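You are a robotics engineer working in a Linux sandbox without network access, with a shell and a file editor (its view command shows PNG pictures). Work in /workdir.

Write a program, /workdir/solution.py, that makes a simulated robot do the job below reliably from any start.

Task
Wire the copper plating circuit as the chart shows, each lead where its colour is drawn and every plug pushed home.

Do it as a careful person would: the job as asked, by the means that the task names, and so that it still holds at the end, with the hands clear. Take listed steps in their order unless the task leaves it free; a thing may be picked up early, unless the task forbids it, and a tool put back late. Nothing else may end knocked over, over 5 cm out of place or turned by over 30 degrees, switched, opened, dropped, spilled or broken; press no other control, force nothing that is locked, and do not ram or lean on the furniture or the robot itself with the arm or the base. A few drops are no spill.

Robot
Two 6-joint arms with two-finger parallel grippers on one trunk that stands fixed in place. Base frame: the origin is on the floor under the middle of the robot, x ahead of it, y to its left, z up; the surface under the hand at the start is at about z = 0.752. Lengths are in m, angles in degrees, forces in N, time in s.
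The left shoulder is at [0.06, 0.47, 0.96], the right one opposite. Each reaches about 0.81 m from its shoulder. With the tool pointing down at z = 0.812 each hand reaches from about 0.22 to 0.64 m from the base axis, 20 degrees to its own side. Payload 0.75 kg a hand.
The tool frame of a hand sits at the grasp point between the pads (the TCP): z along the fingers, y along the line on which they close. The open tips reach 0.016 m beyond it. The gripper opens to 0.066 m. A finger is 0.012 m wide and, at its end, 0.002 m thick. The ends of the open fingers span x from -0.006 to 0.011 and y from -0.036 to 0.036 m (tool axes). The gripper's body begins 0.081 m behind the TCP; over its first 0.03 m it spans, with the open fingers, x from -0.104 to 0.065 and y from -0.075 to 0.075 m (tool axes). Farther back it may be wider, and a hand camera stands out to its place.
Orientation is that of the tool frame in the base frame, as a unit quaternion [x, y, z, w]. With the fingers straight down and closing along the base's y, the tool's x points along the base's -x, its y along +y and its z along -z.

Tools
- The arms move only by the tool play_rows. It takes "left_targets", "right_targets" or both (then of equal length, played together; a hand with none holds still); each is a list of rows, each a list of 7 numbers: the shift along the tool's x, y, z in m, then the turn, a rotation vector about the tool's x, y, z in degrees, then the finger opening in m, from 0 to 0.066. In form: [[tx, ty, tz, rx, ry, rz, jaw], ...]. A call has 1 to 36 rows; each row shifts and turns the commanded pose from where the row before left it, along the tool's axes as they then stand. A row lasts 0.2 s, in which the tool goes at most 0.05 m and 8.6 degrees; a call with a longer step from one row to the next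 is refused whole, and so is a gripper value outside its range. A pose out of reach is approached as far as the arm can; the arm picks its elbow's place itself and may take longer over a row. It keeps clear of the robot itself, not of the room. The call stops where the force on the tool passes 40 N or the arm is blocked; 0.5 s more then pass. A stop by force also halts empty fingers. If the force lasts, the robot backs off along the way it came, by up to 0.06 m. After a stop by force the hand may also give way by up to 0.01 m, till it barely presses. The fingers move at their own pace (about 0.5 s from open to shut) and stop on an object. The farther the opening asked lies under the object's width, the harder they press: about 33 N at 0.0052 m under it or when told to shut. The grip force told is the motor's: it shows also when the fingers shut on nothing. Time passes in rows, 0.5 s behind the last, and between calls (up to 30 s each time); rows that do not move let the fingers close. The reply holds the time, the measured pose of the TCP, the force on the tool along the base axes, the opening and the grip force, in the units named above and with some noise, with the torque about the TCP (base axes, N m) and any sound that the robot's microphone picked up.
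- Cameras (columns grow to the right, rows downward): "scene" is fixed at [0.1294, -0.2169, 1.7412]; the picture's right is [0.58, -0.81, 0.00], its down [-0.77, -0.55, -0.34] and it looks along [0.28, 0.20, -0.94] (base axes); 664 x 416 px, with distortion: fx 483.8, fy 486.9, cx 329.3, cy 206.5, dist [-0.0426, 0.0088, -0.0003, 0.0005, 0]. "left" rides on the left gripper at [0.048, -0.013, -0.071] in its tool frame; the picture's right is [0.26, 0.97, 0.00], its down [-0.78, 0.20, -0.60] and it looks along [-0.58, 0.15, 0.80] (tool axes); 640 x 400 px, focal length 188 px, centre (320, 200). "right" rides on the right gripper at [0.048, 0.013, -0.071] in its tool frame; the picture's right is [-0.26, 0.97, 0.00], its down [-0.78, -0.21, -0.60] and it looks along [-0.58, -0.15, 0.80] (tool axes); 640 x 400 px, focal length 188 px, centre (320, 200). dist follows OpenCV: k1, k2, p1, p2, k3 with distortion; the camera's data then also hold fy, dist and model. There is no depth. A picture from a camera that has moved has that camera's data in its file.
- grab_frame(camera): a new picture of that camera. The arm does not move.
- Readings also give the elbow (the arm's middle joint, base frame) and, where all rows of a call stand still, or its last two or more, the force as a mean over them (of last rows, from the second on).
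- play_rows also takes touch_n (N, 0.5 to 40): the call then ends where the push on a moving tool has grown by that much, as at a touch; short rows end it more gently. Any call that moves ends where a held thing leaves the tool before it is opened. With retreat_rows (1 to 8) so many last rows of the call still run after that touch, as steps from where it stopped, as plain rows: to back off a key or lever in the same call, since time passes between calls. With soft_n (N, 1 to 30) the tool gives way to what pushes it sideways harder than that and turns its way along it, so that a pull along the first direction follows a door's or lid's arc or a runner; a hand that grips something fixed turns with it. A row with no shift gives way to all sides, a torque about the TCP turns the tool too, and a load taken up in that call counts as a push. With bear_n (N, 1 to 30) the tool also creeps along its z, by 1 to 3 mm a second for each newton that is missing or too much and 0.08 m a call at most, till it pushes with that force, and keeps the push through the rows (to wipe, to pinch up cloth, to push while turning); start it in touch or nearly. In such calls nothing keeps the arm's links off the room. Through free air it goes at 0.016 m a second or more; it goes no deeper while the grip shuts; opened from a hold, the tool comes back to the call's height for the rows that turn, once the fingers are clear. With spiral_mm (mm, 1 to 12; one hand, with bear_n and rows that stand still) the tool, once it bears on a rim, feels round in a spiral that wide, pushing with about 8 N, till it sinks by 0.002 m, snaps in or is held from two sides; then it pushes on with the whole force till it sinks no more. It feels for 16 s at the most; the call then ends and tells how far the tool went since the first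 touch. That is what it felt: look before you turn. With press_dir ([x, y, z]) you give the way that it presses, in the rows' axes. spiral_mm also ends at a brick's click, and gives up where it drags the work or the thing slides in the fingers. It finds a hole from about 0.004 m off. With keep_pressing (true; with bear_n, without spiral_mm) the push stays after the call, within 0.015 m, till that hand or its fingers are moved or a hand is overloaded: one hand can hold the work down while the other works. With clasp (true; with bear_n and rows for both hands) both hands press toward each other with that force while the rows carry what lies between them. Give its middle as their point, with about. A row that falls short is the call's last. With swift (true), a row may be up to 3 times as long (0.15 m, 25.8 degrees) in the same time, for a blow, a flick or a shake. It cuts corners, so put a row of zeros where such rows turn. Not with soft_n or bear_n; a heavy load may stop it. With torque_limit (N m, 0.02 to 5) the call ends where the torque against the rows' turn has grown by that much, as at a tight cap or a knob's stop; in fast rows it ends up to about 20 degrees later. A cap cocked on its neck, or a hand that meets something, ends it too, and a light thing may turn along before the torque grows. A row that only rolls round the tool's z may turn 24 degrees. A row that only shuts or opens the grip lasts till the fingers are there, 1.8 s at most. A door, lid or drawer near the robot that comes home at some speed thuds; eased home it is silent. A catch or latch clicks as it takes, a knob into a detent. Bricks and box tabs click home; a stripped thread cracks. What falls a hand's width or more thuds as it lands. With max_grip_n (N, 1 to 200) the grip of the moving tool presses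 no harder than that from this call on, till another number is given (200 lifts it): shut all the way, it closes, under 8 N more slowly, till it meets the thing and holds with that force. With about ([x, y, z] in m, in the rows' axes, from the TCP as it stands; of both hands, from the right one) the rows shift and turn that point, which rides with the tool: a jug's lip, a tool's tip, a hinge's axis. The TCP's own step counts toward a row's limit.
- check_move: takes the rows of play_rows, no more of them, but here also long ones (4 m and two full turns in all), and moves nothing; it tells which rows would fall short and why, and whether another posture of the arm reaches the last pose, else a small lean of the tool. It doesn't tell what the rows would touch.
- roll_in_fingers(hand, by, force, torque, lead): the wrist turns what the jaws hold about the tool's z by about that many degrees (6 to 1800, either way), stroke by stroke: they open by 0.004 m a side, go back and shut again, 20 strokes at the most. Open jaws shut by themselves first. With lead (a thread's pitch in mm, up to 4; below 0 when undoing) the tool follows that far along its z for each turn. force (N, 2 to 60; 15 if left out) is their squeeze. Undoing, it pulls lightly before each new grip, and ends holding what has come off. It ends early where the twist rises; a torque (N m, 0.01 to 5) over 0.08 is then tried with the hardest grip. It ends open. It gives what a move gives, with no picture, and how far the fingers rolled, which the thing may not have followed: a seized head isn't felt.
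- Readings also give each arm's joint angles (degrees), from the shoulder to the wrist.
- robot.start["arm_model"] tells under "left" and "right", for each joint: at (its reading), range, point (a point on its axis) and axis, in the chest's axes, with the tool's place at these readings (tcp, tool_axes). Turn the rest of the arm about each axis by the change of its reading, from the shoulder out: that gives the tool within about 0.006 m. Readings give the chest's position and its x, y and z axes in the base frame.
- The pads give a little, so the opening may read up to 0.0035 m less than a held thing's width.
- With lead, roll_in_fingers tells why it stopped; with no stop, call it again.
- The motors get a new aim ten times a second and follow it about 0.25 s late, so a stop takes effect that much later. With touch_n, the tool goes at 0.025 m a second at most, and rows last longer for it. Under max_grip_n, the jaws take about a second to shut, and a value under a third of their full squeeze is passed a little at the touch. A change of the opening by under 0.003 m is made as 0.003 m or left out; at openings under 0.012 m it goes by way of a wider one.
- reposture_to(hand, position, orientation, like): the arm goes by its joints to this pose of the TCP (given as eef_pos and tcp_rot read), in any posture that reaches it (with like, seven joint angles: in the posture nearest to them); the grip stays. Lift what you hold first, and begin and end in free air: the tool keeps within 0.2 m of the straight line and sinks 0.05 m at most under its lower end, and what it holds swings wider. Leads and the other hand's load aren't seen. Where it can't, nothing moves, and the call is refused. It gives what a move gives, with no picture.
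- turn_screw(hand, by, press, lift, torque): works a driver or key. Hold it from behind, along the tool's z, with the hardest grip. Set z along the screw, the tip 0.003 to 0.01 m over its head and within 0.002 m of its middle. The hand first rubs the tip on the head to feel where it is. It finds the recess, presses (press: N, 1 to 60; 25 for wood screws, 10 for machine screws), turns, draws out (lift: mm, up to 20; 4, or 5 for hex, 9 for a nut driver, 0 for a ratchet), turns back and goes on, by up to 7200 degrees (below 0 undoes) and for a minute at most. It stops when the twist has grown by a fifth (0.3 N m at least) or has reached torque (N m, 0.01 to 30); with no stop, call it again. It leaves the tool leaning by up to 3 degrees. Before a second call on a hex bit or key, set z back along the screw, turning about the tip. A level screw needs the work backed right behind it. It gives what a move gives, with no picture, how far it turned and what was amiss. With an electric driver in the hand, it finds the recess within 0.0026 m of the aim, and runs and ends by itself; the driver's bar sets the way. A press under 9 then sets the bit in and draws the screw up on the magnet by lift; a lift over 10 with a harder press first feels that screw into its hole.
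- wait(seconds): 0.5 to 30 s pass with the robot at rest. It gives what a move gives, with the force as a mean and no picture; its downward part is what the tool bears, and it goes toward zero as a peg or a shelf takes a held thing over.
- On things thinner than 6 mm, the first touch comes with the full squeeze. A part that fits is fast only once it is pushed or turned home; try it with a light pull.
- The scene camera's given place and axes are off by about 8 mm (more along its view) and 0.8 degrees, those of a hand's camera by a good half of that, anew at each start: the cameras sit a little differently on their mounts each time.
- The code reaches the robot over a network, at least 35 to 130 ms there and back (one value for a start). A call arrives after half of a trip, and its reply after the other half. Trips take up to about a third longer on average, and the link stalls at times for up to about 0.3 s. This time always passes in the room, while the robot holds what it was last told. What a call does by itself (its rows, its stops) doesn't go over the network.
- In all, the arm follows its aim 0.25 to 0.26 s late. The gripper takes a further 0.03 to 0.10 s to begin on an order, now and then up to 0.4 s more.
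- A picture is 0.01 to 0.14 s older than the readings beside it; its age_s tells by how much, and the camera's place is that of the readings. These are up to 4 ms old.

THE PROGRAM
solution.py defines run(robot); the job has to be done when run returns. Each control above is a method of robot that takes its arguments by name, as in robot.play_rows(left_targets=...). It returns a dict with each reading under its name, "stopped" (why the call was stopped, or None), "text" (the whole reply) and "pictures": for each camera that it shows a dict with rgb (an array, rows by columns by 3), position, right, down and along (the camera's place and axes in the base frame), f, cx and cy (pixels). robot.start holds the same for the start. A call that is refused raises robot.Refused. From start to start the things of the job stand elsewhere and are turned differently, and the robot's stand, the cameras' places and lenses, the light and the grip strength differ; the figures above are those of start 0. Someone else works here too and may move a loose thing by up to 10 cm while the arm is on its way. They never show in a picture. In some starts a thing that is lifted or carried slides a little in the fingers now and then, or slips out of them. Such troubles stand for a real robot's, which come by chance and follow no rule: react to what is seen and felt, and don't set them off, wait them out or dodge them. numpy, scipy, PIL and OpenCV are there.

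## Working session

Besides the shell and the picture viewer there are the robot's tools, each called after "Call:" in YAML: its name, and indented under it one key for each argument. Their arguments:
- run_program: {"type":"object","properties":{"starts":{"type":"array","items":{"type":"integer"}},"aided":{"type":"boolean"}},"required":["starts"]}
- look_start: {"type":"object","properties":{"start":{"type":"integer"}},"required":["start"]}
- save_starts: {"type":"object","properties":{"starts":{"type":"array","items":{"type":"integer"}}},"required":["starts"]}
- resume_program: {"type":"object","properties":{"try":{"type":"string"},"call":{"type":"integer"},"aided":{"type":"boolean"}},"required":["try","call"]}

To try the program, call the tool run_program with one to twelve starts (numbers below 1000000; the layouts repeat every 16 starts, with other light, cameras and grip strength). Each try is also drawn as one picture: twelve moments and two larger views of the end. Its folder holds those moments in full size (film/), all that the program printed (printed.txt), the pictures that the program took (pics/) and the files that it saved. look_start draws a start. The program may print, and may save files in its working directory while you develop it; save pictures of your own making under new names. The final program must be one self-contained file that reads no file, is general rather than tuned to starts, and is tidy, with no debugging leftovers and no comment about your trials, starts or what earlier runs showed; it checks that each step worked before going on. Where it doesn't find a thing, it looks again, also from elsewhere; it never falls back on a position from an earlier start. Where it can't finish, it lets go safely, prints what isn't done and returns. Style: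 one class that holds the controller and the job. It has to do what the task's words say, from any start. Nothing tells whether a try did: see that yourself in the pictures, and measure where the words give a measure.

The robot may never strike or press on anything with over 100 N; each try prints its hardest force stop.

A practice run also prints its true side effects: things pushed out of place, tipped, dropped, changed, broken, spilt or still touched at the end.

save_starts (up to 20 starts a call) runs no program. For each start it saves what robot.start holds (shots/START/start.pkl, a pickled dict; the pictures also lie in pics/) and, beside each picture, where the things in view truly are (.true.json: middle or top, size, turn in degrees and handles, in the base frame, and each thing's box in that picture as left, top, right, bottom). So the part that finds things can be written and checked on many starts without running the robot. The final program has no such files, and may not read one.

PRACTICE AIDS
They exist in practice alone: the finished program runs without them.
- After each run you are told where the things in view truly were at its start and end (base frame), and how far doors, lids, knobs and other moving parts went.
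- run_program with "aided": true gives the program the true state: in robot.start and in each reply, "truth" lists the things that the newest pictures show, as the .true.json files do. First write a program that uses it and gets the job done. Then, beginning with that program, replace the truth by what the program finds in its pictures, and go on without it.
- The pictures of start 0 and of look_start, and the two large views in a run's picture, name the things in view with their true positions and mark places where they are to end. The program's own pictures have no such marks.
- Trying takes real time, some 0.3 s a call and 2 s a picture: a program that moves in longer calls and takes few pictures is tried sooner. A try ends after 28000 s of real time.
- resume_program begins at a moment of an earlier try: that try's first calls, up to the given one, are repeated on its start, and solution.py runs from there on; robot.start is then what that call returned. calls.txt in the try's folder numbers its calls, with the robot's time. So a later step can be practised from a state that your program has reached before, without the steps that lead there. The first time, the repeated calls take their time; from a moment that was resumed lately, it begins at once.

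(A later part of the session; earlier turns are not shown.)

View /workdir/runs/002_start0/film.png

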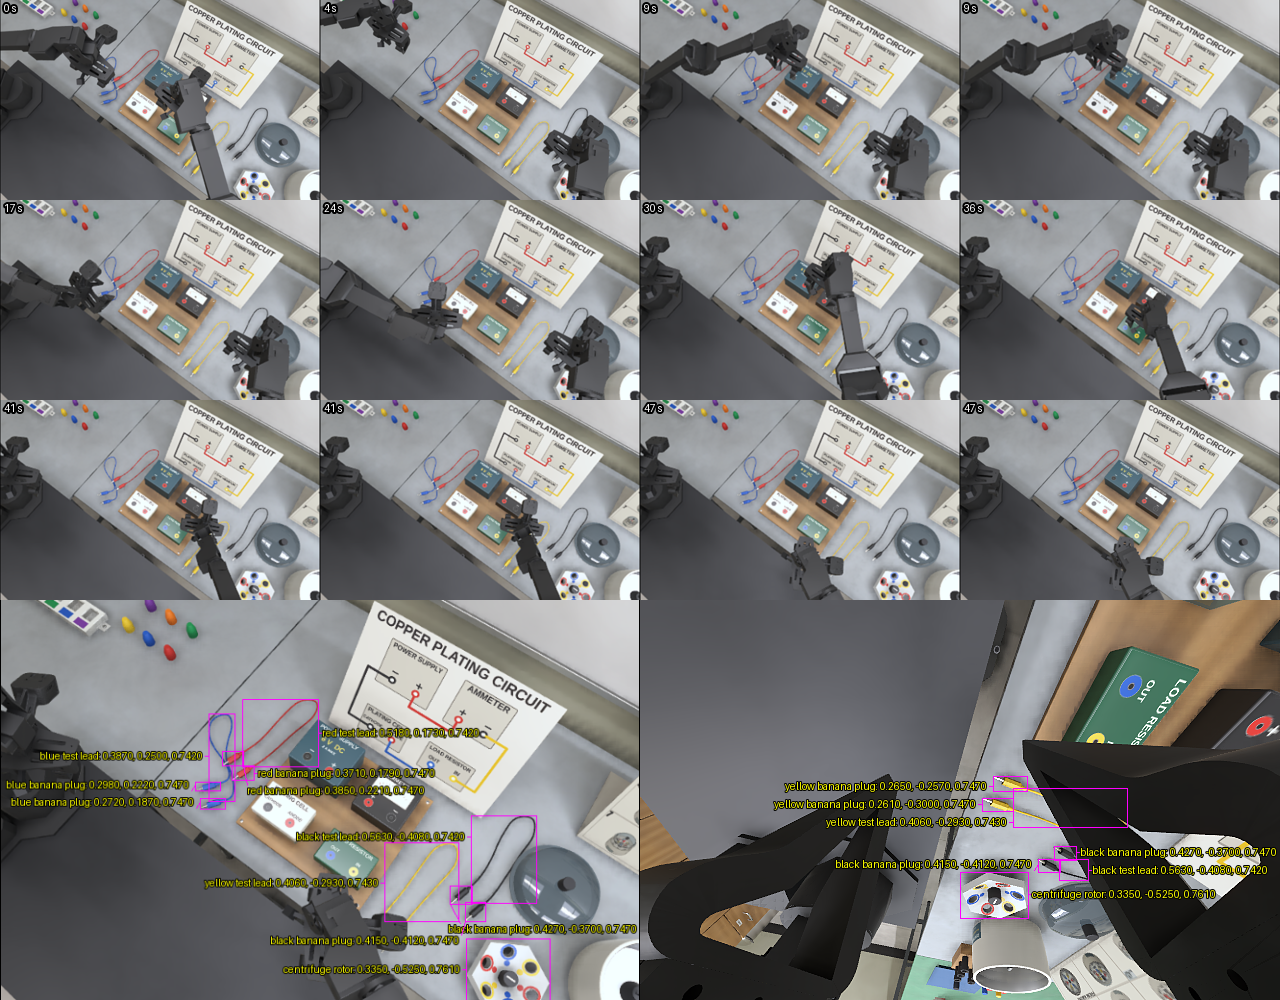

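```bash
cd /workdir; python3 -c "
import pickle,numpy as np
L=pickle.load(open('runs/002_start0/log.pkl','rb'))
for i in [3,6,17,21]:
    print(i,[l for l in L[i][3]['text'].split('\n') if not l.startswith(('left_','right_','chest'))]); print(L[i][3].keys())
print(L[3][2]['truth'])
import cv2
ims=[l[2]['pictures'][l[1]]['rgb'] for l in L[3:]]
cv2.imwrite('view/a.png',np.vstack([np.hstack(ims[i*3:i*3+3]) for i in range(2,7)])[:,:,::-1])
from scipy.spatial.transform import Rotation as Rot
for s in range(0,4):
  d=pickle.load(open(f'shots/{s}/start.pkl','rb'))
  for h in ['left','right']:
    m=d['arm_model'][h]
    P=np.array(m['point']);A=np.array(m['axis']);q=np.radians(m['at'])
    tcp=np.array(m['tcp']);R=np.array(m['tool_axes']).T
    for j in range(6,-1,-1):
        if j==2: continue
        Q=Rot.from_rotvec(-A[j]*q[j]).as_matrix()
        P[j+1:]=(P[j+1:]-P[j])@Q.T+P[j];A[j+1:]=A[j+1:]@Q.T;tcp=Q@(tcp-P[j])+P[j];R=Q@R
    if s==0: print(np.round(P,4),np.round(A,3),np.round(tcp,4),np.round(R,3))
    Rt=Rot.from_quat(d[h+'_tcp_rot']).as_matrix(); c=d['pictures'][h]
    print(h,np.round(Rt.T@(c['position']-d[h+'_eef_pos']),4),np.round(np.array([c['right'],c['down'],c['along']])@Rt,4).ravel())
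"
```

```text
3 ['clock: 7.4', 'left hand out of reach, approached as far as the arm can: row 10 (row 10: the arm is stretched; short by 0.019 m and 1.0 degrees)', "left joints allow a turn about the tool's z of: [220.0, -120.0]"]
dict_keys(['stopped', 'text', 'clock', 'left_eef_pos', 'left_tcp_rot', 'left_ft_force', 'left_wrist_torque', 'left_gripper_width', 'left_finger_force', 'left_joint angles', 'left_elbow', 'left hand out of reach, approached as far as the arm can', 'right_eef_pos', 'right_tcp_rot', 'right_ft_force', 'right_wrist_torque', 'right_gripper_width', 'right_finger_force', 'right_joint angles', 'right_elbow', "left joints allow a turn about the tool's z of", 'chest position', 'chest axes', 'truth'])
6 ['clock: 10.4', 'left hand out of reach, approached as far as the arm can: row 1 (row 1: the arm is stretched; short by 0.019 m and 6.0 degrees)', "left joints allow a turn about the tool's z of: [220.0, -120.0]"]
dict_keys(['stopped', 'text', 'clock', 'left_eef_pos', 'left_tcp_rot', 'left_ft_force', 'left_wrist_torque', 'left_gripper_width', 'left_finger_force', 'left_joint angles', 'left_elbow', 'left hand out of reach, approached as far as the arm can', 'right_eef_pos', 'right_tcp_rot', 'right_ft_force', 'right_wrist_torque', 'right_gripper_width', 'right_finger_force', 'right_joint angles', 'right_elbow', "left joints allow a turn about the tool's z of", 'chest position', 'chest axes', 'truth'])
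17 ['clock: 33.6', 'right hand out of reach, approached as far as the arm can: row 1 (row 1: joint 2 at its end (1 is at the shoulder); short by 0.011 m and 3.0 degrees)', "right joints allow a turn about the tool's z of: [140.0, -210.0]"]
dict_keys(['stopped', 'text', 'clock', 'left_eef_pos', 'left_tcp_rot', 'left_ft_force', 'left_wrist_torque', 'left_gripper_width', 'left_finger_force', 'left_joint angles', 'left_elbow', 'right_eef_pos', 'right_tcp_rot', 'right_ft_force', 'right_wrist_torque', 'right_gripper_width', 'right_finger_force', 'right_joint angles', 'right_elbow', 'right hand out of reach, approached as far as the arm can', "right joints allow a turn about the tool's z of", 'chest position', 'chest axes', 'truth'])
21 ['clock: 41.2', "right hand out of reach, approached as far as the arm can: row 3 (row 3: the arm can't take that pose from this posture; short by 0.0 m and 5.0 degrees)", "right joints allow a turn about the tool's z of: [150.0, -220.0]"]
dict_keys(['stopped', 'text', 'clock', 'left_eef_pos', 'left_tcp_rot', 'left_ft_force', 'left_wrist_torque', 'left_gripper_width', 'left_finger_force', 'left_joint angles', 'left_elbow', 'right_eef_pos', 'right_tcp_rot', 'right_ft_force', 'right_wrist_torque', 'right_gripper_width', 'right_finger_force', 'right_joint angles', 'right_elbow', 'right hand out of reach, approached as far as the arm can', "right joints allow a turn about the tool's z of", 'chest position', 'chest axes', 'truth'])
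[{'name': 'red test lead', 'centre': [0.518, 0.173, 0.742], 'corners': [[0.396, 0.171, 0.747], [0.616, 0.145, 0.742], [0.618, 0.174, 0.742], [0.41, 0.213, 0.747]], 'top_z': 0.747}, {'name': 'red banana plug', 'centre': [0.385, 0.221, 0.747], 'size': [0.013, 0.013, 0.057], 'yaw': -108.0, 'tilt': 90, 'foot_top_z': [0.74, 0.753]}, {'name': 'red banana plug', 'centre': [0.371, 0.179, 0.747], 'size': [0.013, 0.013, 0.057], 'yaw': -108.0, 'tilt': 90, 'foot_top_z': [0.74, 0.753]}, {'name': 'yellow test lead', 'centre': [0.406, -0.293, 0.743], 'corners': [[0.287, -0.303, 0.747], [0.504, -0.318, 0.742], [0.51, -0.292, 0.742], [0.292, -0.259, 0.747]], 'top_z': 0.747}, {'name': 'yellow banana plug', 'centre': [0.265, -0.257, 0.747], 'size': [0.013, 0.013, 0.057], 'yaw': -96.0, 'tilt': 90, 'foot_top_z': [0.74, 0.753]}, {'name': 'yellow banana plug', 'centre': [0.261, -0.3, 0.747], 'size': [0.013, 0.013, 0.057], 'yaw': -96.0, 'tilt': 90, 'foot_top_z': [0.74, 0.753]}, {'name': 'blue test lead', 'centre': [0.387, 0.25, 0.742], 'corners': [[0.294, 0.171, 0.747], [0.309, 0.164, 0.745], [0.469, 0.306, 0.742], [0.441, 0.328, 0.742]], 'top_z': 0.747}, {'name': 'blue banana plug', 'centre': [0.298, 0.222, 0.747], 'size': [0.013, 0.013, 0.057], 'yaw': -126.0, 'tilt': 90, 'foot_top_z': [0.74, 0.753]}, {'name': 'blue banana plug', 'centre': [0.272, 0.187, 0.747], 'size': [0.013, 0.013, 0.057], 'yaw': -126.0, 'tilt': 90, 'foot_top_z': [0.74, 0.753]}, {'name': 'black test lead', 'centre': [0.563, -0.408, 0.742], 'corners': [[0.44, -0.419, 0.747], [0.666, -0.424, 0.742], [0.663, -0.397, 0.742], [0.453, -0.377, 0.747]], 'top_z': 0.747}, {'name': 'black banana plug', 'centre': [0.427, -0.37, 0.747], 'size': [0.013, 0.013, 0.057], 'yaw': -106.0, 'tilt': 90, 'foot_top_z': [0.74, 0.753]}, {'name': 'black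 banana plug', 'centre': [0.415, -0.412, 0.747], 'size': [0.013, 0.013, 0.057], 'yaw': -106.0, 'tilt': 90, 'foot_top_z': [0.74, 0.753]}, {'name': 'centrifuge rotor', 'centre': [0.335, -0.525, 0.761], 'size': [0.142, 0.164, 0.042], 'yaw': -90.0, 'tilt': 0, 'foot_top_z': [0.74, 0.782]}, {'name': 'centrifuge lid', 'centre': [0.555, -0.525, 0.777], 'size': [0.19, 0.19, 0.074], 'yaw': -90.0, 'tilt': 0, 'foot_top_z': [0.74, 0.814]}, {'name': 'wiring chart', 'centre': [0.696, -0.11, 0.873], 'size': [0.42, 0.193, 0.265], 'yaw': -90.0, 'tilt': 0, 'foot_top_z': [0.74, 1.005]}]
[[ 0.06    0.47   -0.048 ]
 [ 0.06    0.47    0.    ]
 [ 0.06    0.47    0.    ]
 [ 0.1196  0.47    0.3   ]
 [ 0.1196  0.47    0.5   ]
 [ 0.1196  0.4699  0.6   ]
 [ 0.1196  0.47    0.7047]] [[ 0.  0. -1.]
 [ 0.  1.  0.]
 [ 0.  0.  0.]
 [ 0.  1.  0.]
 [ 0. -0. -1.]
 [ 0.  1.  0.]
 [ 0.  0. -1.]] [0.1195 0.47   0.7997] [[ 1.     0.001 -0.001]
 [-0.001  1.    -0.   ]
 [ 0.001  0.     1.   ]]
left [ 0.0481 -0.0121 -0.0712] [ 0.2554  0.9668 -0.0013 -0.7755  0.2041 -0.5973 -0.5772  0.1535  0.802 ]
[[ 0.06   -0.47   -0.0481]
 [ 0.06   -0.47    0.    ]
 [ 0.06   -0.47    0.    ]
 [ 0.1196 -0.47    0.3   ]
 [ 0.1196 -0.47    0.5   ]
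 [ 0.1196 -0.47    0.6   ]
 [ 0.1196 -0.4699  0.7048]] [[ 0.  0.  1.]
 [ 0.  1.  0.]
 [ 0.  0.  0.]
 [ 0.  1.  0.]
 [ 0. -0.  1.]
 [ 0.  1. -0.]
 [ 0.  0.  1.]] [ 0.1195 -0.47    0.7998] [[ 1.    -0.001 -0.001]
 [ 0.001  1.     0.   ]
 [ 0.001 -0.     1.   ]]
right [ 0.048   0.0123 -0.071 ] [-0.2565  0.9665  0.     -0.7764 -0.2061 -0.5956 -0.5756 -0.1529  0.8033]
left [ 0.0485 -0.0129 -0.0713] [ 2.553e-01  9.669e-01 -4.000e-04 -7.765e-01  2.047e-01 -5.959e-01
 -5.760e-01  1.523e-01  8.031e-01]
right [ 0.048   0.0131 -0.0712] [-0.2562  0.9665 -0.0018 -0.7773 -0.2072 -0.5939 -0.5744 -0.1509  0.8045]
left [ 0.0478 -0.0124 -0.0715] [ 2.563e-01  9.666e-01  4.000e-04 -7.755e-01  2.058e-01 -5.969e-01
 -5.769e-01  1.527e-01  8.024e-01]
right [ 0.0475  0.0127 -0.071 ] [-2.564e-01  9.666e-01 -2.000e-04 -7.752e-01 -2.056e-01 -5.973e-01
 -5.774e-01 -1.529e-01  8.021e-01]
left [ 0.0478 -0.0121 -0.0714] [ 2.567e-01  9.665e-01  2.000e-04 -7.761e-01  2.062e-01 -5.959e-01
 -5.760e-01  1.528e-01  8.030e-01]
right [ 0.0478  0.0125 -0.0709] [-2.568e-01  9.665e-01  9.000e-04 -7.750e-01 -2.053e-01 -5.976e-01
 -5.774e-01 -1.541e-01  8.019e-01]
```

View /workdir/view/a.png

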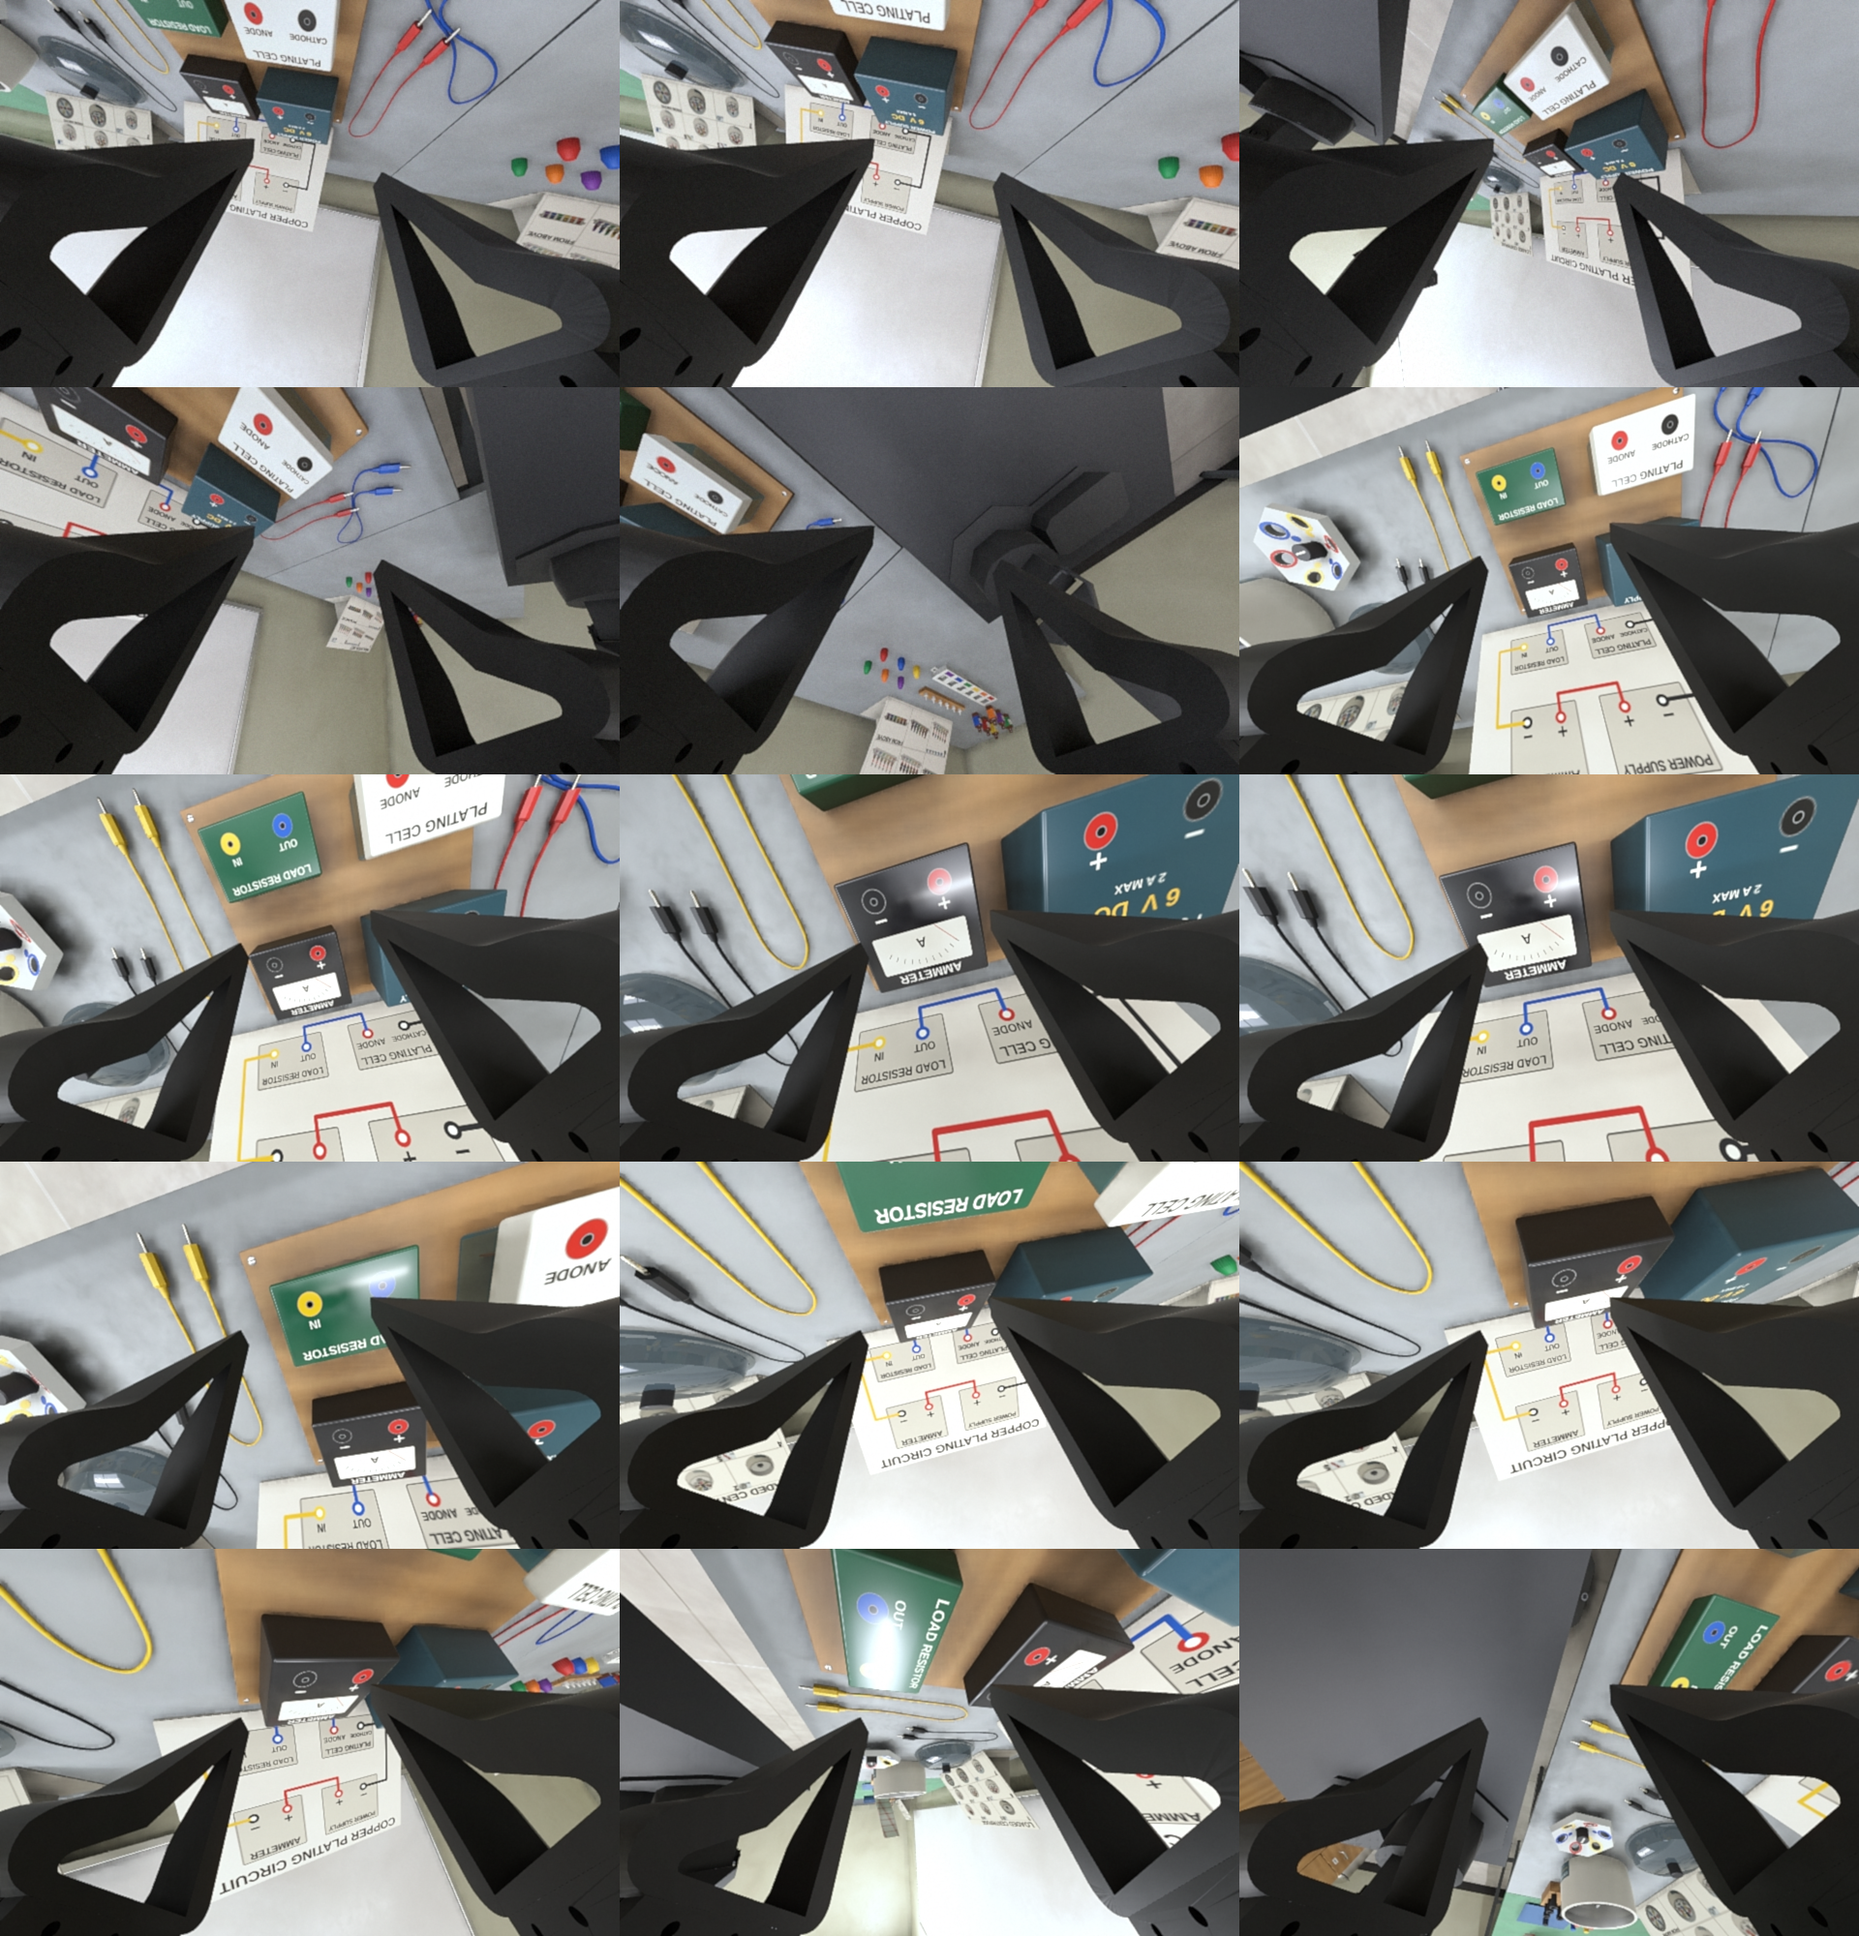

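```bash
cd /workdir; cat > dev/zoom.py <<'EOF'
import sys, cv2, numpy as np
def zoom(im, x0, y0, x1, y1, k, grid=20):
    z = cv2.resize(im[y0:y1, x0:x1], None, fx=k, fy=k, interpolation=cv2.INTER_CUBIC)
    if grid:
        for x in range((x0 + grid - 1) // grid * grid, x1, grid):
            X = int((x - x0 + .5) * k); cv2.line(z, (X, 0), (X, 8), (255, 0, 255), 1); cv2.putText(z, str(x), (X - 12, 20), 0, .4, (255, 0, 255), 1)
        for y in range((y0 + grid - 1) // grid * grid, y1, grid):
            Y = int((y - y0 + .5) * k); cv2.line(z, (0, Y), (8, Y), (255, 0, 255), 1); cv2.putText(z, str(y), (10, Y + 4), 0, .4, (255, 0, 255), 1)
    return z
if __name__ == '__main__':
    a = [int(v) for v in sys.argv[2:7]]
    cv2.imwrite(sys.argv[7] if len(sys.argv) > 7 else '/workdir/view/z.png', zoom(cv2.imread(sys.argv[1]), *a))
EOF
python3 dev/zoom.py runs/002_start0/pics/003_scene.png 230 110 470 340 5 view/z1.png; python3 dev/zoom.py shots/13/pics/000_scene.png 210 160 450 340 5 view/z2.png
```

```text
(no output)
```

View /workdir/view/z1.png

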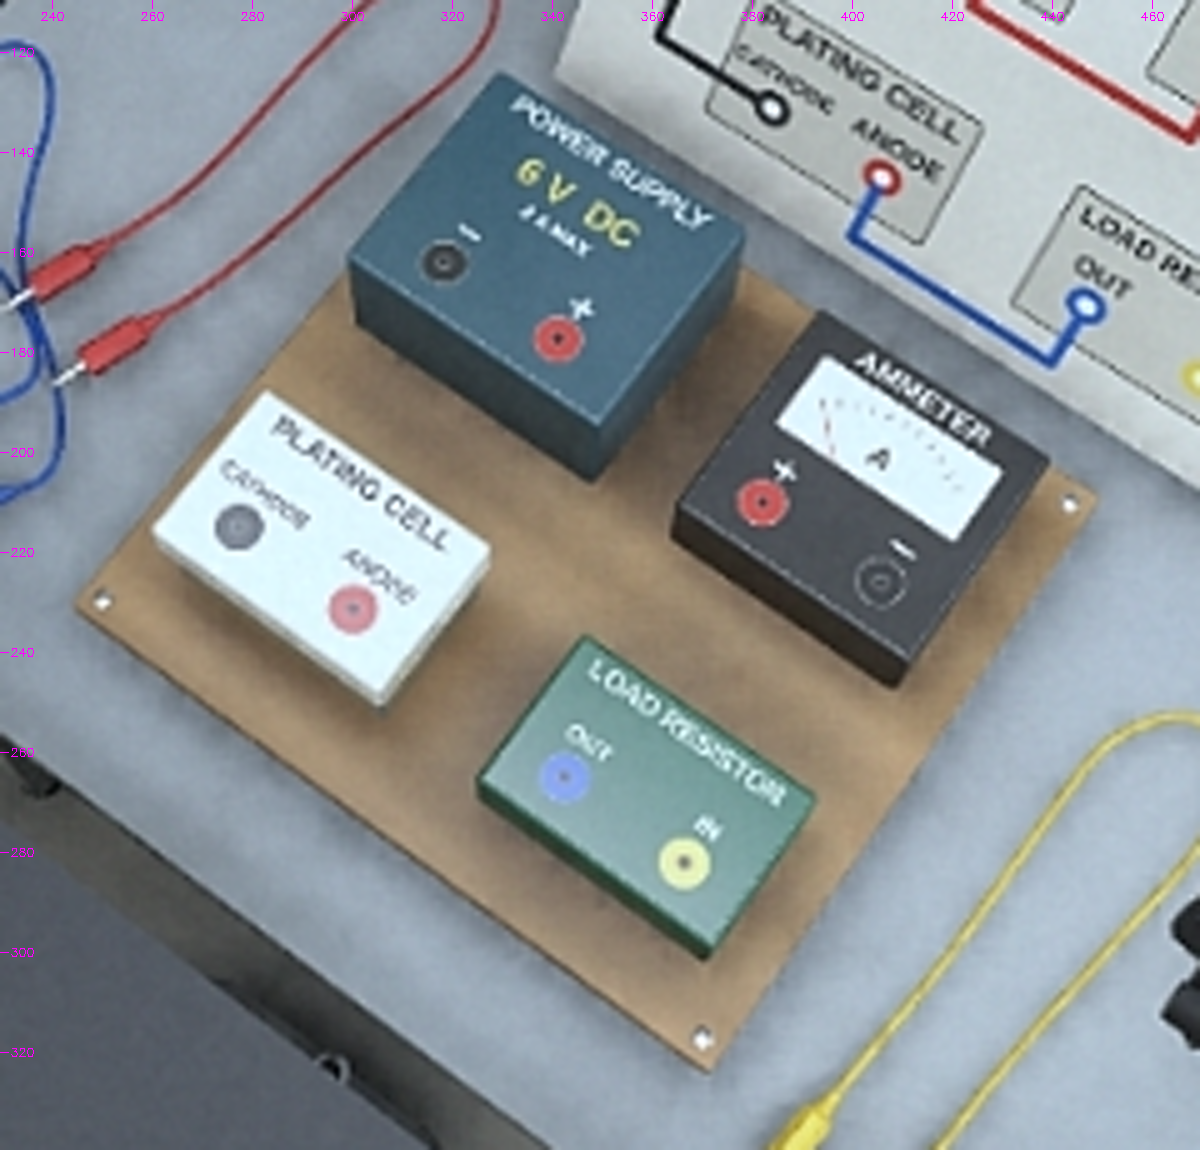

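View /workdir/view/z2.png

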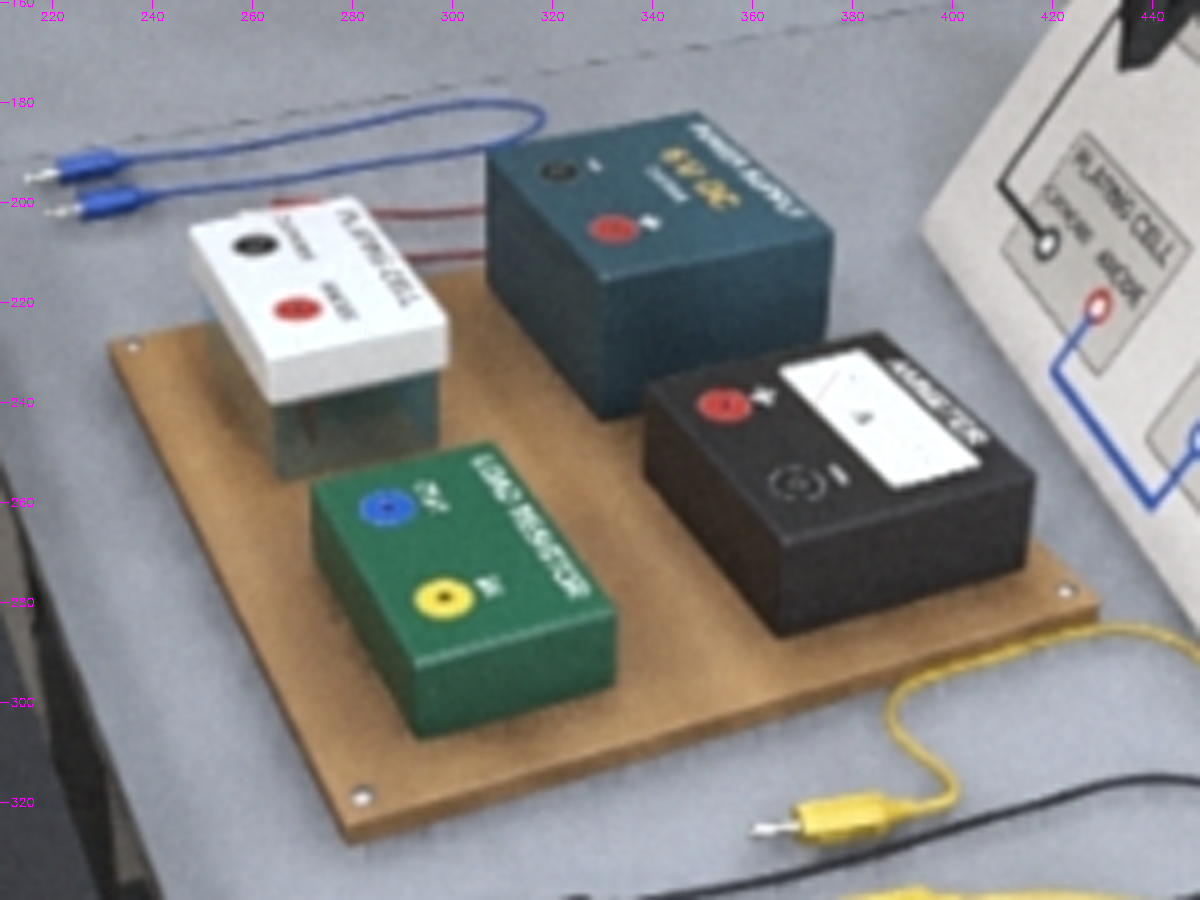

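```bash
cd /workdir; cat > dev/rough.py <<'EOF'
import numpy as np, json, cv2
from scipy.optimize import least_squares
from scipy.spatial.transform import Rotation as Rot
V1=dict(board=dict(FL=(75,605),FR=(710,1072),BR=(1100,495)),
 ps=dict(FL=(350,258),FR=(600,422),BR=(745,235),BL=(498,72),bFR=(592,482),bFL=(356,322),sL=(444,262),sR=(558,339)),
 am=dict(FL=(678,502),FR=(908,657),BR=(1052,460),BL=(820,310),bFR=(893,688),bFL=(671,538),sL=(762,502),sR=(880,581)),
 ce=dict(FL=(153,530),FR=(378,695),BR=(490,550),BL=(265,392),sL=(239,526),sR=(352,609)),
 lo=dict(FL=(476,780),FR=(710,952),BR=(818,798),BL=(585,635),sL=(564,777),sR=(684,862)),
 win=dict(FL=(777,422),FR=(955,542),BR=(1003,473),BL=(825,353)),scr=dict(FL=(102,600),FR=(703,1039),BR=(1069,503)))
V2=dict(board=dict(FL=(107,342),FR=(345,828),BR=(1100,603),bFR=(348,843)),
 ps=dict(FL=(487,148),FR=(603,275),BR=(833,232),BL=(697,112),bFR=(603,420),sL=(559,172),sR=(613,229)),
 am=dict(FL=(645,380),FR=(783,540),BR=(1035,476),BL=(880,330),bFR=(781,637),sL=(725,405),sR=(797,484)),
 ce=dict(FL=(190,222),FR=(268,360),BR=(448,320),BL=(350,195),sL=(256,244),sR=(297,309)),
 lo=dict(FL=(311,482),FR=(415,663),BR=(617,611),BL=(492,441),bFR=(418,740),sL=(388,508),sR=(444,597)),
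 win=dict(FL=(778,367),FR=(893,488),BR=(982,464),BL=(863,349)),scr=dict(FL=(134,346),FR=(362,796),BR=(1066,591)))
cams=[json.load(open('runs/002_start0/pics/003_scene.json')),json.load(open('shots/13/pics/000_scene.json'))]
org=[(230,110),(210,160)]
names=list(V1)
def proj(c,P,d):
    R=Rot.from_rotvec(d).as_matrix()@np.array([c['right'],c['down'],c['along']])
    q=R@(P-np.array(c['position']));x,y=q[:2]/q[2];r=x*x+y*y;k=c['dist']
    s=1+k[0]*r+k[1]*r*r
    return np.array([c['f']*x*s+c['cx'],c['fy']*y*s+c['cy']])
def res(v):
    out=[];G=v[12:].reshape(len(names),8)
    for i,V in enumerate([V1,V2]):
        x,y,a=v[6*i:6*i+3];d=v[6*i+3:6*i+6];out+=list(d/0.014)
        for n,g in zip(names,G):
            for k,p in V[n].items():
                if k[0]=='s': P=[g[5],g[6] if k[1]=='L' else g[7],g[4]]
                else: P=[g[0] if k[-2]=='F' else g[1],g[3] if k[-1]=='L' else g[2],g[4] if k[0]!='b' else (0 if n=='board' else G[0,4])]
                P=Rot.from_euler('z',a).apply(P)+[x,y,.74]
                out+=list((proj(cams[i],P,d)-(np.array(p)/5-.5+org[i]))/.5)
    out+=[(G[0,0]+G[0,1])*1e4,(G[0,2]+G[0,3])*1e4,(G[5,4]-G[2,4])*1e4,(G[6,4]-G[0,4])*1e4]
    return np.r_[out,v[12:]*1e-3]
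v=np.r_[.42,-.05,0,0,0,0,.42,-.15,0,0,0,0,np.tile([-.1,.1,-.1,.1,.03,0,.02,-.02],len(names))]
r=least_squares(res,v);print(np.round(r.x[:12],3),np.sqrt(np.mean(r.fun**2)))
for n,g in zip(names,r.x[12:].reshape(-1,8)):print(n,np.round(g*1000,1))
EOF
python3 dev/rough.py
```

```text
[ 0.421 -0.067 -0.012  0.002 -0.006  0.002  0.413 -0.163  0.002  0.01
 -0.01   0.019] 0.5063137160307164
board [-151.1  151.1 -165.   165.     8.4   -0.     0.    -0. ]
ps [ 25.5 132.   18.9 147.   78.9  46.  113.   54.6]
am [  25.6  133.  -137.5  -23.    53.7   46.2  -50.9 -109.1]
ce [-116.4  -42.2   24.2  140.2   71.5  -94.7  112.7   54.7]
lo [-116.   -41.2 -137.8  -23.2   43.3  -94.3  -50.6 -108.9]
win [  78.7  117.3 -125.1  -35.6   53.7   -0.    -0.     0. ]
scr [-141.8  141.4 -154.9  157.     8.4    0.     0.     0. ]
```

```bash
cd /workdir; cat > dev/kin.py <<'EOF'
import numpy as np
from scipy.spatial.transform import Rotation as Rot
SIDE = {'left': 1, 'right': -1}
UPPER, FORE, HAND = np.array([0.0596, 0, 0.3]), 0.3, 0.1998
def rot(axis, deg): return Rot.from_euler(axis, deg, degrees=True).as_matrix()
def pose(R, p):
    T = np.eye(4); T[:3, :3] = R; T[:3, 3] = p; return T
def tool_R(yaw, pitch, roll=0):
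    return rot('z', yaw) @ rot('x', roll) @ rot('y', 180 - pitch)
def joints(h, reading):
    s = -SIDE[h]
    return np.array(reading)[[0, 1, 3, 4, 5, 6]] * [s, 1, 1, s, 1, s]
def chain(h, q):
    p = np.array([0.06, 0.47 * SIDE[h], 0.96]); R = np.eye(3); pts = []; axes = []
    for a, ax, link in zip(q, 'zyyzyz', [(0, 0, 0), UPPER, (0, 0, FORE), (0, 0, 0), (0, 0, 0), (0, 0, HAND)]):
        pts.append(p); axes.append(R[:, 'xyz'.index(ax)])
        R = R @ rot(ax, a); p = p + R @ link
    return pose(R, p), np.array(pts), np.array(axes)
def fk(h, q): return chain(h, q)[0]
def ik(h, T):
    w = T[:3, 3] - HAND * T[:3, 2] - [0.06, 0.47 * SIDE[h], 0.96]
    L = np.linalg.norm(UPPER); phi = np.arctan2(UPPER[0], UPPER[2])
    c = (w @ w - L * L - FORE * FORE) / (2 * L * FORE)
    if abs(c) > 1: return None
    e = np.arccos(c)
    q = np.degrees([np.arctan2(w[1], w[0]), np.arctan2(np.hypot(w[0], w[1]), w[2]) - np.arctan2(FORE * np.sin(e), L + FORE * c) - phi, e + phi])
    M = (rot('z', q[0]) @ rot('y', q[1] + q[2])).T @ T[:3, :3]
    return np.r_[q, np.degrees([np.arctan2(M[1, 2], M[0, 2]), np.arccos(np.clip(M[2, 2], -1, 1)), np.arctan2(M[2, 1], -M[2, 0])])]
LO = np.array([-170, -95, 22, -165, 15, -168]); HI = np.array([170, 63, 160, 165, 121, 168])
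def ok(q): return q is not None and np.all(q > LO) and np.all(q < HI)
EOF
cat > dev/mot.py <<'EOF'
import sys, time, pickle
sys.path.insert(0, '/workdir/dev')
from kin import *
class C:
    def __init__(s, robot):
        s.r = robot; s.last = robot.start
        s.cmd = {h: s.read(h) for h in SIDE}
        s.jaw = {h: 0.066 for h in SIDE}; s.log = []
    def read(s, h):
        return pose(Rot.from_quat(s.last[h + '_tcp_rot']).as_matrix(), s.last[h + '_eef_pos'])
    def rows(s, h, Ts):
        rows = []; A = s.cmd[h]
        for T in Ts:
            D = np.linalg.inv(A) @ T; A = T
            rows.append([float(x) for x in (*D[:3, 3], *np.degrees(Rot.from_matrix(D[:3, :3]).as_rotvec()), s.jaw[h])])
        return rows
    def play(s, h, Ts, **kw):
        for i in range(0, len(Ts), 36):
            s.last = s.r.play_rows(**{h + '_targets': s.rows(h, Ts[i:i + 36])}, **kw)
            s.cmd[h] = Ts[i:i + 36][-1]
        M = s.read(h); T = s.cmd[h]
        extra = [l for l in s.last['text'].split('\n') if not l.startswith(('left_', 'right_', 'chest', 'clock')) and 'joints allow' not in l]
        print(h, len(Ts), 't', s.last['clock'], 'err', np.round((M[:3, 3] - T[:3, 3]) * 1000, 1), np.round(np.degrees(Rot.from_matrix(M[:3, :3] @ T[:3, :3].T).as_rotvec()), 1), 'F', s.last[h + '_ft_force'], 'q', s.last[h + '_joint angles'], 'w', s.last[h + '_gripper_width'], s.last[h + '_finger_force'], s.last['stopped'], extra)
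    def go(s, h, T, jaw=None, still=0, **kw):
        if jaw is not None: s.jaw[h] = jaw
        q0, q1 = ik(h, s.cmd[h]), ik(h, T)
        if not ok(q1): print('skip', h, np.round(T[:3, 3], 3), None if q1 is None else np.round(q1)); return False
        for n in range(1, 200):
            Ts = [fk(h, q0 + (q1 - q0) * (i + 1) / n) for i in range(n)]
            r = np.array(s.rows(h, Ts))
            if np.linalg.norm(r[:, :3], axis=1).max() < .035 and np.linalg.norm(r[:, 3:6], axis=1).max() < 8: break
        s.play(h, Ts + [T] * still, **kw); return True
    def line(s, h, T, jaw=None, step=0.02, still=0, **kw):
        if jaw is not None: s.jaw[h] = jaw
        A = s.cmd[h]; rv = Rot.from_matrix(A[:3, :3].T @ T[:3, :3]).as_rotvec(); d = T[:3, 3] - A[:3, 3]
        n = max(1, int(np.ceil(max(np.linalg.norm(d) / step, np.degrees(np.linalg.norm(rv)) / 6))))
        s.play(h, [pose(A[:3, :3] @ Rot.from_rotvec(rv * (i + 1) / n).as_matrix(), A[:3, 3] + d * (i + 1) / n) for i in range(n)] + [T] * still, **kw)
    def snap(s, cam, tag=''):
        o = s.r.grab_frame(camera=cam)
        e = dict(tag=tag, cam=cam, pic=o['pictures'][cam], truth=o.get('truth'), last={k: v for k, v in s.last.items() if k != 'pictures'}, cmd=dict(s.cmd))
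        s.log.append(e); return e
    def save(s): pickle.dump(s.log, open('log.pkl', 'wb'))
EOF
cat > solution.py <<'EOF'
import sys
sys.path.insert(0, '/workdir/dev')
from mot import *
def run(robot):
    c = C(robot)
    for h, s in SIDE.items(): c.go(h, pose(tool_R(0, 0), [0.3, 0.36 * s - .06, 1.03]))
    c.snap('scene')
    y0 = -0.066
    for h, s in SIDE.items():
        P = [([.33, .2, 1.03], 0, 10), ([.33, .1, 1.03], -20, 10), ([.36, .06, .96], -20, 10), ([.42, .08, .92], 0, 10), ([.48, .08, .92], 0, 10), ([.44, .0, .9], -20, 30),
             ([.466, .08, .88], 0, 50), ([.466, -.05, .88], 0, 50), ([.466, .05, .87], 20, 50), ([.466, .05, .87], -100, 50), ([.33, .05, .87], -100, 50), ([.33, -.08, .88], 0, 50), ([.33, .08, .87], 10, 50), ([.36, .08, .9], 0, 10),
             ([.36, .26, .9], 0, -30), ([.36, .26, .82], 0, -30), ([.30, .3, .81], 20, -30), ([.42, .3, .81], -20, -30), ([.42, .3, .86], -60, -30), ([.36, .3, .84], 0, 0), ([.36, .3, .9], 60, 0), ([.33, .3, 1.03], 0, 0)]
        for p, yaw, pitch in P:
            if c.go(h, pose(tool_R(yaw * s, pitch), [p[0], p[1] * s + y0, p[2]]), still=2): c.snap(h)
    # friction
    h = 'right'
    T = pose(tool_R(0, 50), [.466, -.15, .88]); c.go(h, T, still=2)
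    print('drift')
    for i in range(3): c.line(h, T, still=2)
    for ax in range(3):
        print('axis', ax)
        for d in [1, 2, 3, 4, 6, 8, 7, 6, 4, 2, 0]:
            U = T.copy(); U[ax, 3] += d / 1000; c.line(h, U, still=1)
    # the gripper seen by the other hand
    c.go('right', pose(tool_R(0, 0), [.33, -.2, 1.0]), jaw=0.013, still=2); c.snap('right', 'jaw')
    c.go('left', pose(tool_R(-90, 90) @ rot('z', 180) @ rot('y', 25), [.33, .0, 1.04]), still=2); c.snap('left', 'grip')
    for yaw in (45, 90, 135, 180, -45, -90):
        if c.go('right', pose(tool_R(yaw, 0), [.33, -.2, 1.0]), still=2): c.snap('left', 'grip')
    for j in (0.0, 0.02, 0.03, 0.04, 0.05):
        c.line('right', c.cmd['right'], jaw=j, still=4); c.snap('right', 'jaw'); c.snap('left', 'grip')
    c.save()
EOF
```

```text
(no output)
```

Call:
run_program:
  starts: [0]
  aided: true

```text
start 0: the program ran to its end; ended at 166 s after 151 calls; force stops 10, the hardest at 55 N; side effects: none; picture: runs/003_start0/film.png
truly, at the start (base frame, m): red test lead middle [0.518, 0.173, 0.742]; red banana plug middle [0.385, 0.221, 0.747], turned -108.0 degrees; red banana plug middle [0.371, 0.179, 0.747], turned -108.0 degrees; yellow test lead middle [0.406, -0.293, 0.743]; yellow banana plug middle [0.265, -0.257, 0.747], turned -96.0 degrees; yellow banana plug middle [0.261, -0.3, 0.747], turned -96.0 degrees; blue test lead middle [0.387, 0.25, 0.742]; blue banana plug middle [0.298, 0.222, 0.747], turned -126.0 degrees; blue banana plug middle [0.272, 0.187, 0.747], turned -126.0 degrees; black test lead middle [0.563, -0.408, 0.742]; black banana plug middle [0.427, -0.37, 0.747], turned -106.0 degrees; black banana plug middle [0.415, -0.412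, 0.747], turned -106.0 degrees; wiring chart middle [0.696, -0.11, 0.873], turned -90.0 degrees
truly, at the end (base frame, m): red test lead middle [0.518, 0.173, 0.742]; red banana plug middle [0.385, 0.221, 0.747], turned -108.0 degrees; red banana plug middle [0.371, 0.179, 0.747], turned -108.0 degrees; yellow test lead middle [0.406, -0.293, 0.743]; yellow banana plug middle [0.265, -0.257, 0.747], turned -96.0 degrees; yellow banana plug middle [0.261, -0.3, 0.747], turned -96.0 degrees; blue test lead middle [0.387, 0.25, 0.742]; blue banana plug middle [0.298, 0.222, 0.747], turned -126.0 degrees; blue banana plug middle [0.272, 0.187, 0.747], turned -126.0 degrees; black test lead middle [0.563, -0.408, 0.742]; black banana plug middle [0.427, -0.37, 0.747], turned -106.0 degrees; black banana plug middle [0.415, -0.412, 0.747], turned -106.0 degrees; wiring chart middle [0.696, -0.11, 0.873], turned -90.0 degrees
94.9  -4.6] [ 4.3  6.8 13.6] F [0.9, 1.7, 0.3] q [62.7, 44.2, 0.0, 68.2, -45.6, 42.7, 79.1] w 0.0658 0.1 None ['stops so far: 10, the hardest at 55 N']
right 13 t 131.5 err [ -2.6 154.6  -6.4] [ 3.9  7.2 13.7] F [-1.0, -0.4, -3.5] q [54.6, 31.7, 0.0, 56.9, 8.0, 93.5, 41.2] w 0.0134 0.0 None ['stops so far: 10, the hardest at 55 N']
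left 21 t 136.5 err [-222.3 -205.7   31.7] [-20.  -17.9 -10.4] F [-1.6, 8.8, 1.8] q [78.4, 56.3, 0.0, 60.6, 152.5, 75.9, 7.3] w 0.0658 0.1 None ['stops so far: 10, the hardest at 55 N']
right 8 t 138.8 err [ -1.7 155.6   1.7] [ 4.4  6.9 13.7] F [0.4, 1.2, -0.3] q [54.6, 31.6, 0.0, 55.6, 8.0, 94.3, -3.6] w 0.0134 0.1 None ['stops so far: 10, the hardest at 55 N']
right 8 t 141.2 err [ -1.7 155.7   1.5] [ 4.3  6.9 13.7] F [-1.5, -1.5, -1.8] q [54.6, 31.5, 0.0, 55.7, 8.0, 94.2, -48.7] w 0.0134 0.1 None ['stops so far: 10, the hardest at 55 N']
right 8 t 143.6 err [ -1.7 155.3   2.5] [ 4.2  6.8 13.6] F [-3.1, -3.5, -3.6] q [54.6, 31.5, 0.0, 55.5, 7.9, 94.4, -93.5] w 0.0134 0.1 None ['stops so far: 10, the hardest at 55 N']
right 8 t 145.9 err [ -1.5 156.7   3. ] [ 4.6  6.9 13.8] F [1.7, 1.1, -1.7] q [54.6, 31.5, 0.0, 55.5, 8.1, 94.1, -138.7] w 0.0134 0.0 None ['stops so far: 10, the hardest at 55 N']
right 31 t 152.9 err [ -1.6 156.5   2.7] [ 4.8  6.7 14.3] F [0.3, 1.9, -0.3] q [54.6, 31.4, 0.0, 55.7, 8.2, 94.0, 85.7] w 0.0134 0.1 None ['stops so far: 10, the hardest at 55 N']
right 8 t 155.2 err [ -1.1 156.7   2.3] [ 4.7  6.5 14.1] F [4.5, 6.7, 2.7] q [54.6, 31.4, 0.0, 55.8, 8.1, 93.7, 130.9] w 0.0134 0.1 None ['stops so far: 10, the hardest at 55 N']
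right 5 t 157.0 err [ -1.6 156.    2.5] [ 4.6  6.7 14.1] F [-0.8, 0.0, -0.6] q [54.6, 31.4, 0.0, 55.8, 8.1, 93.9, 130.9] w 0.0 23.9 None ['stops so far: 10, the hardest at 55 N']
right 5 t 159.1 err [ -1.8 155.6   4. ] [ 4.6  6.8 14.1] F [-3.1, -4.2, -2.8] q [54.6, 31.4, 0.0, 55.5, 8.1, 94.4, 130.9] w 0.02 0.1 None ['stops so far: 10, the hardest at 55 N']
right 5 t 161.2 err [ -1.  156.2   3.9] [ 4.6  6.5 13.8] F [3.6, 3.6, 2.2] q [54.6, 31.3, 0.0, 55.5, 7.9, 94.0, 131.2] w 0.0301 0.1 None ['stops so far: 10, the hardest at 55 N']
right 5 t 163.2 err [ -1.8 156.5   3.4] [ 4.8  6.7 13.8] F [4.0, 5.4, 2.4] q [54.6, 31.3, 0.0, 55.6, 8.2, 94.0, 131.2] w 0.04 0.1 None ['stops so far: 10, the hardest at 55 N']
right 5 t 165.3 err [ -2.  156.1   3.9] [ 4.6  6.7 13.8] F [-1.5, -1.6, -2.5] q [54.6, 31.3, 0.0, 55.6, 8.2, 94.2, 131.2] w 0.0499 0.0 None ['stops so far: 10, the hardest at 55 N']
```

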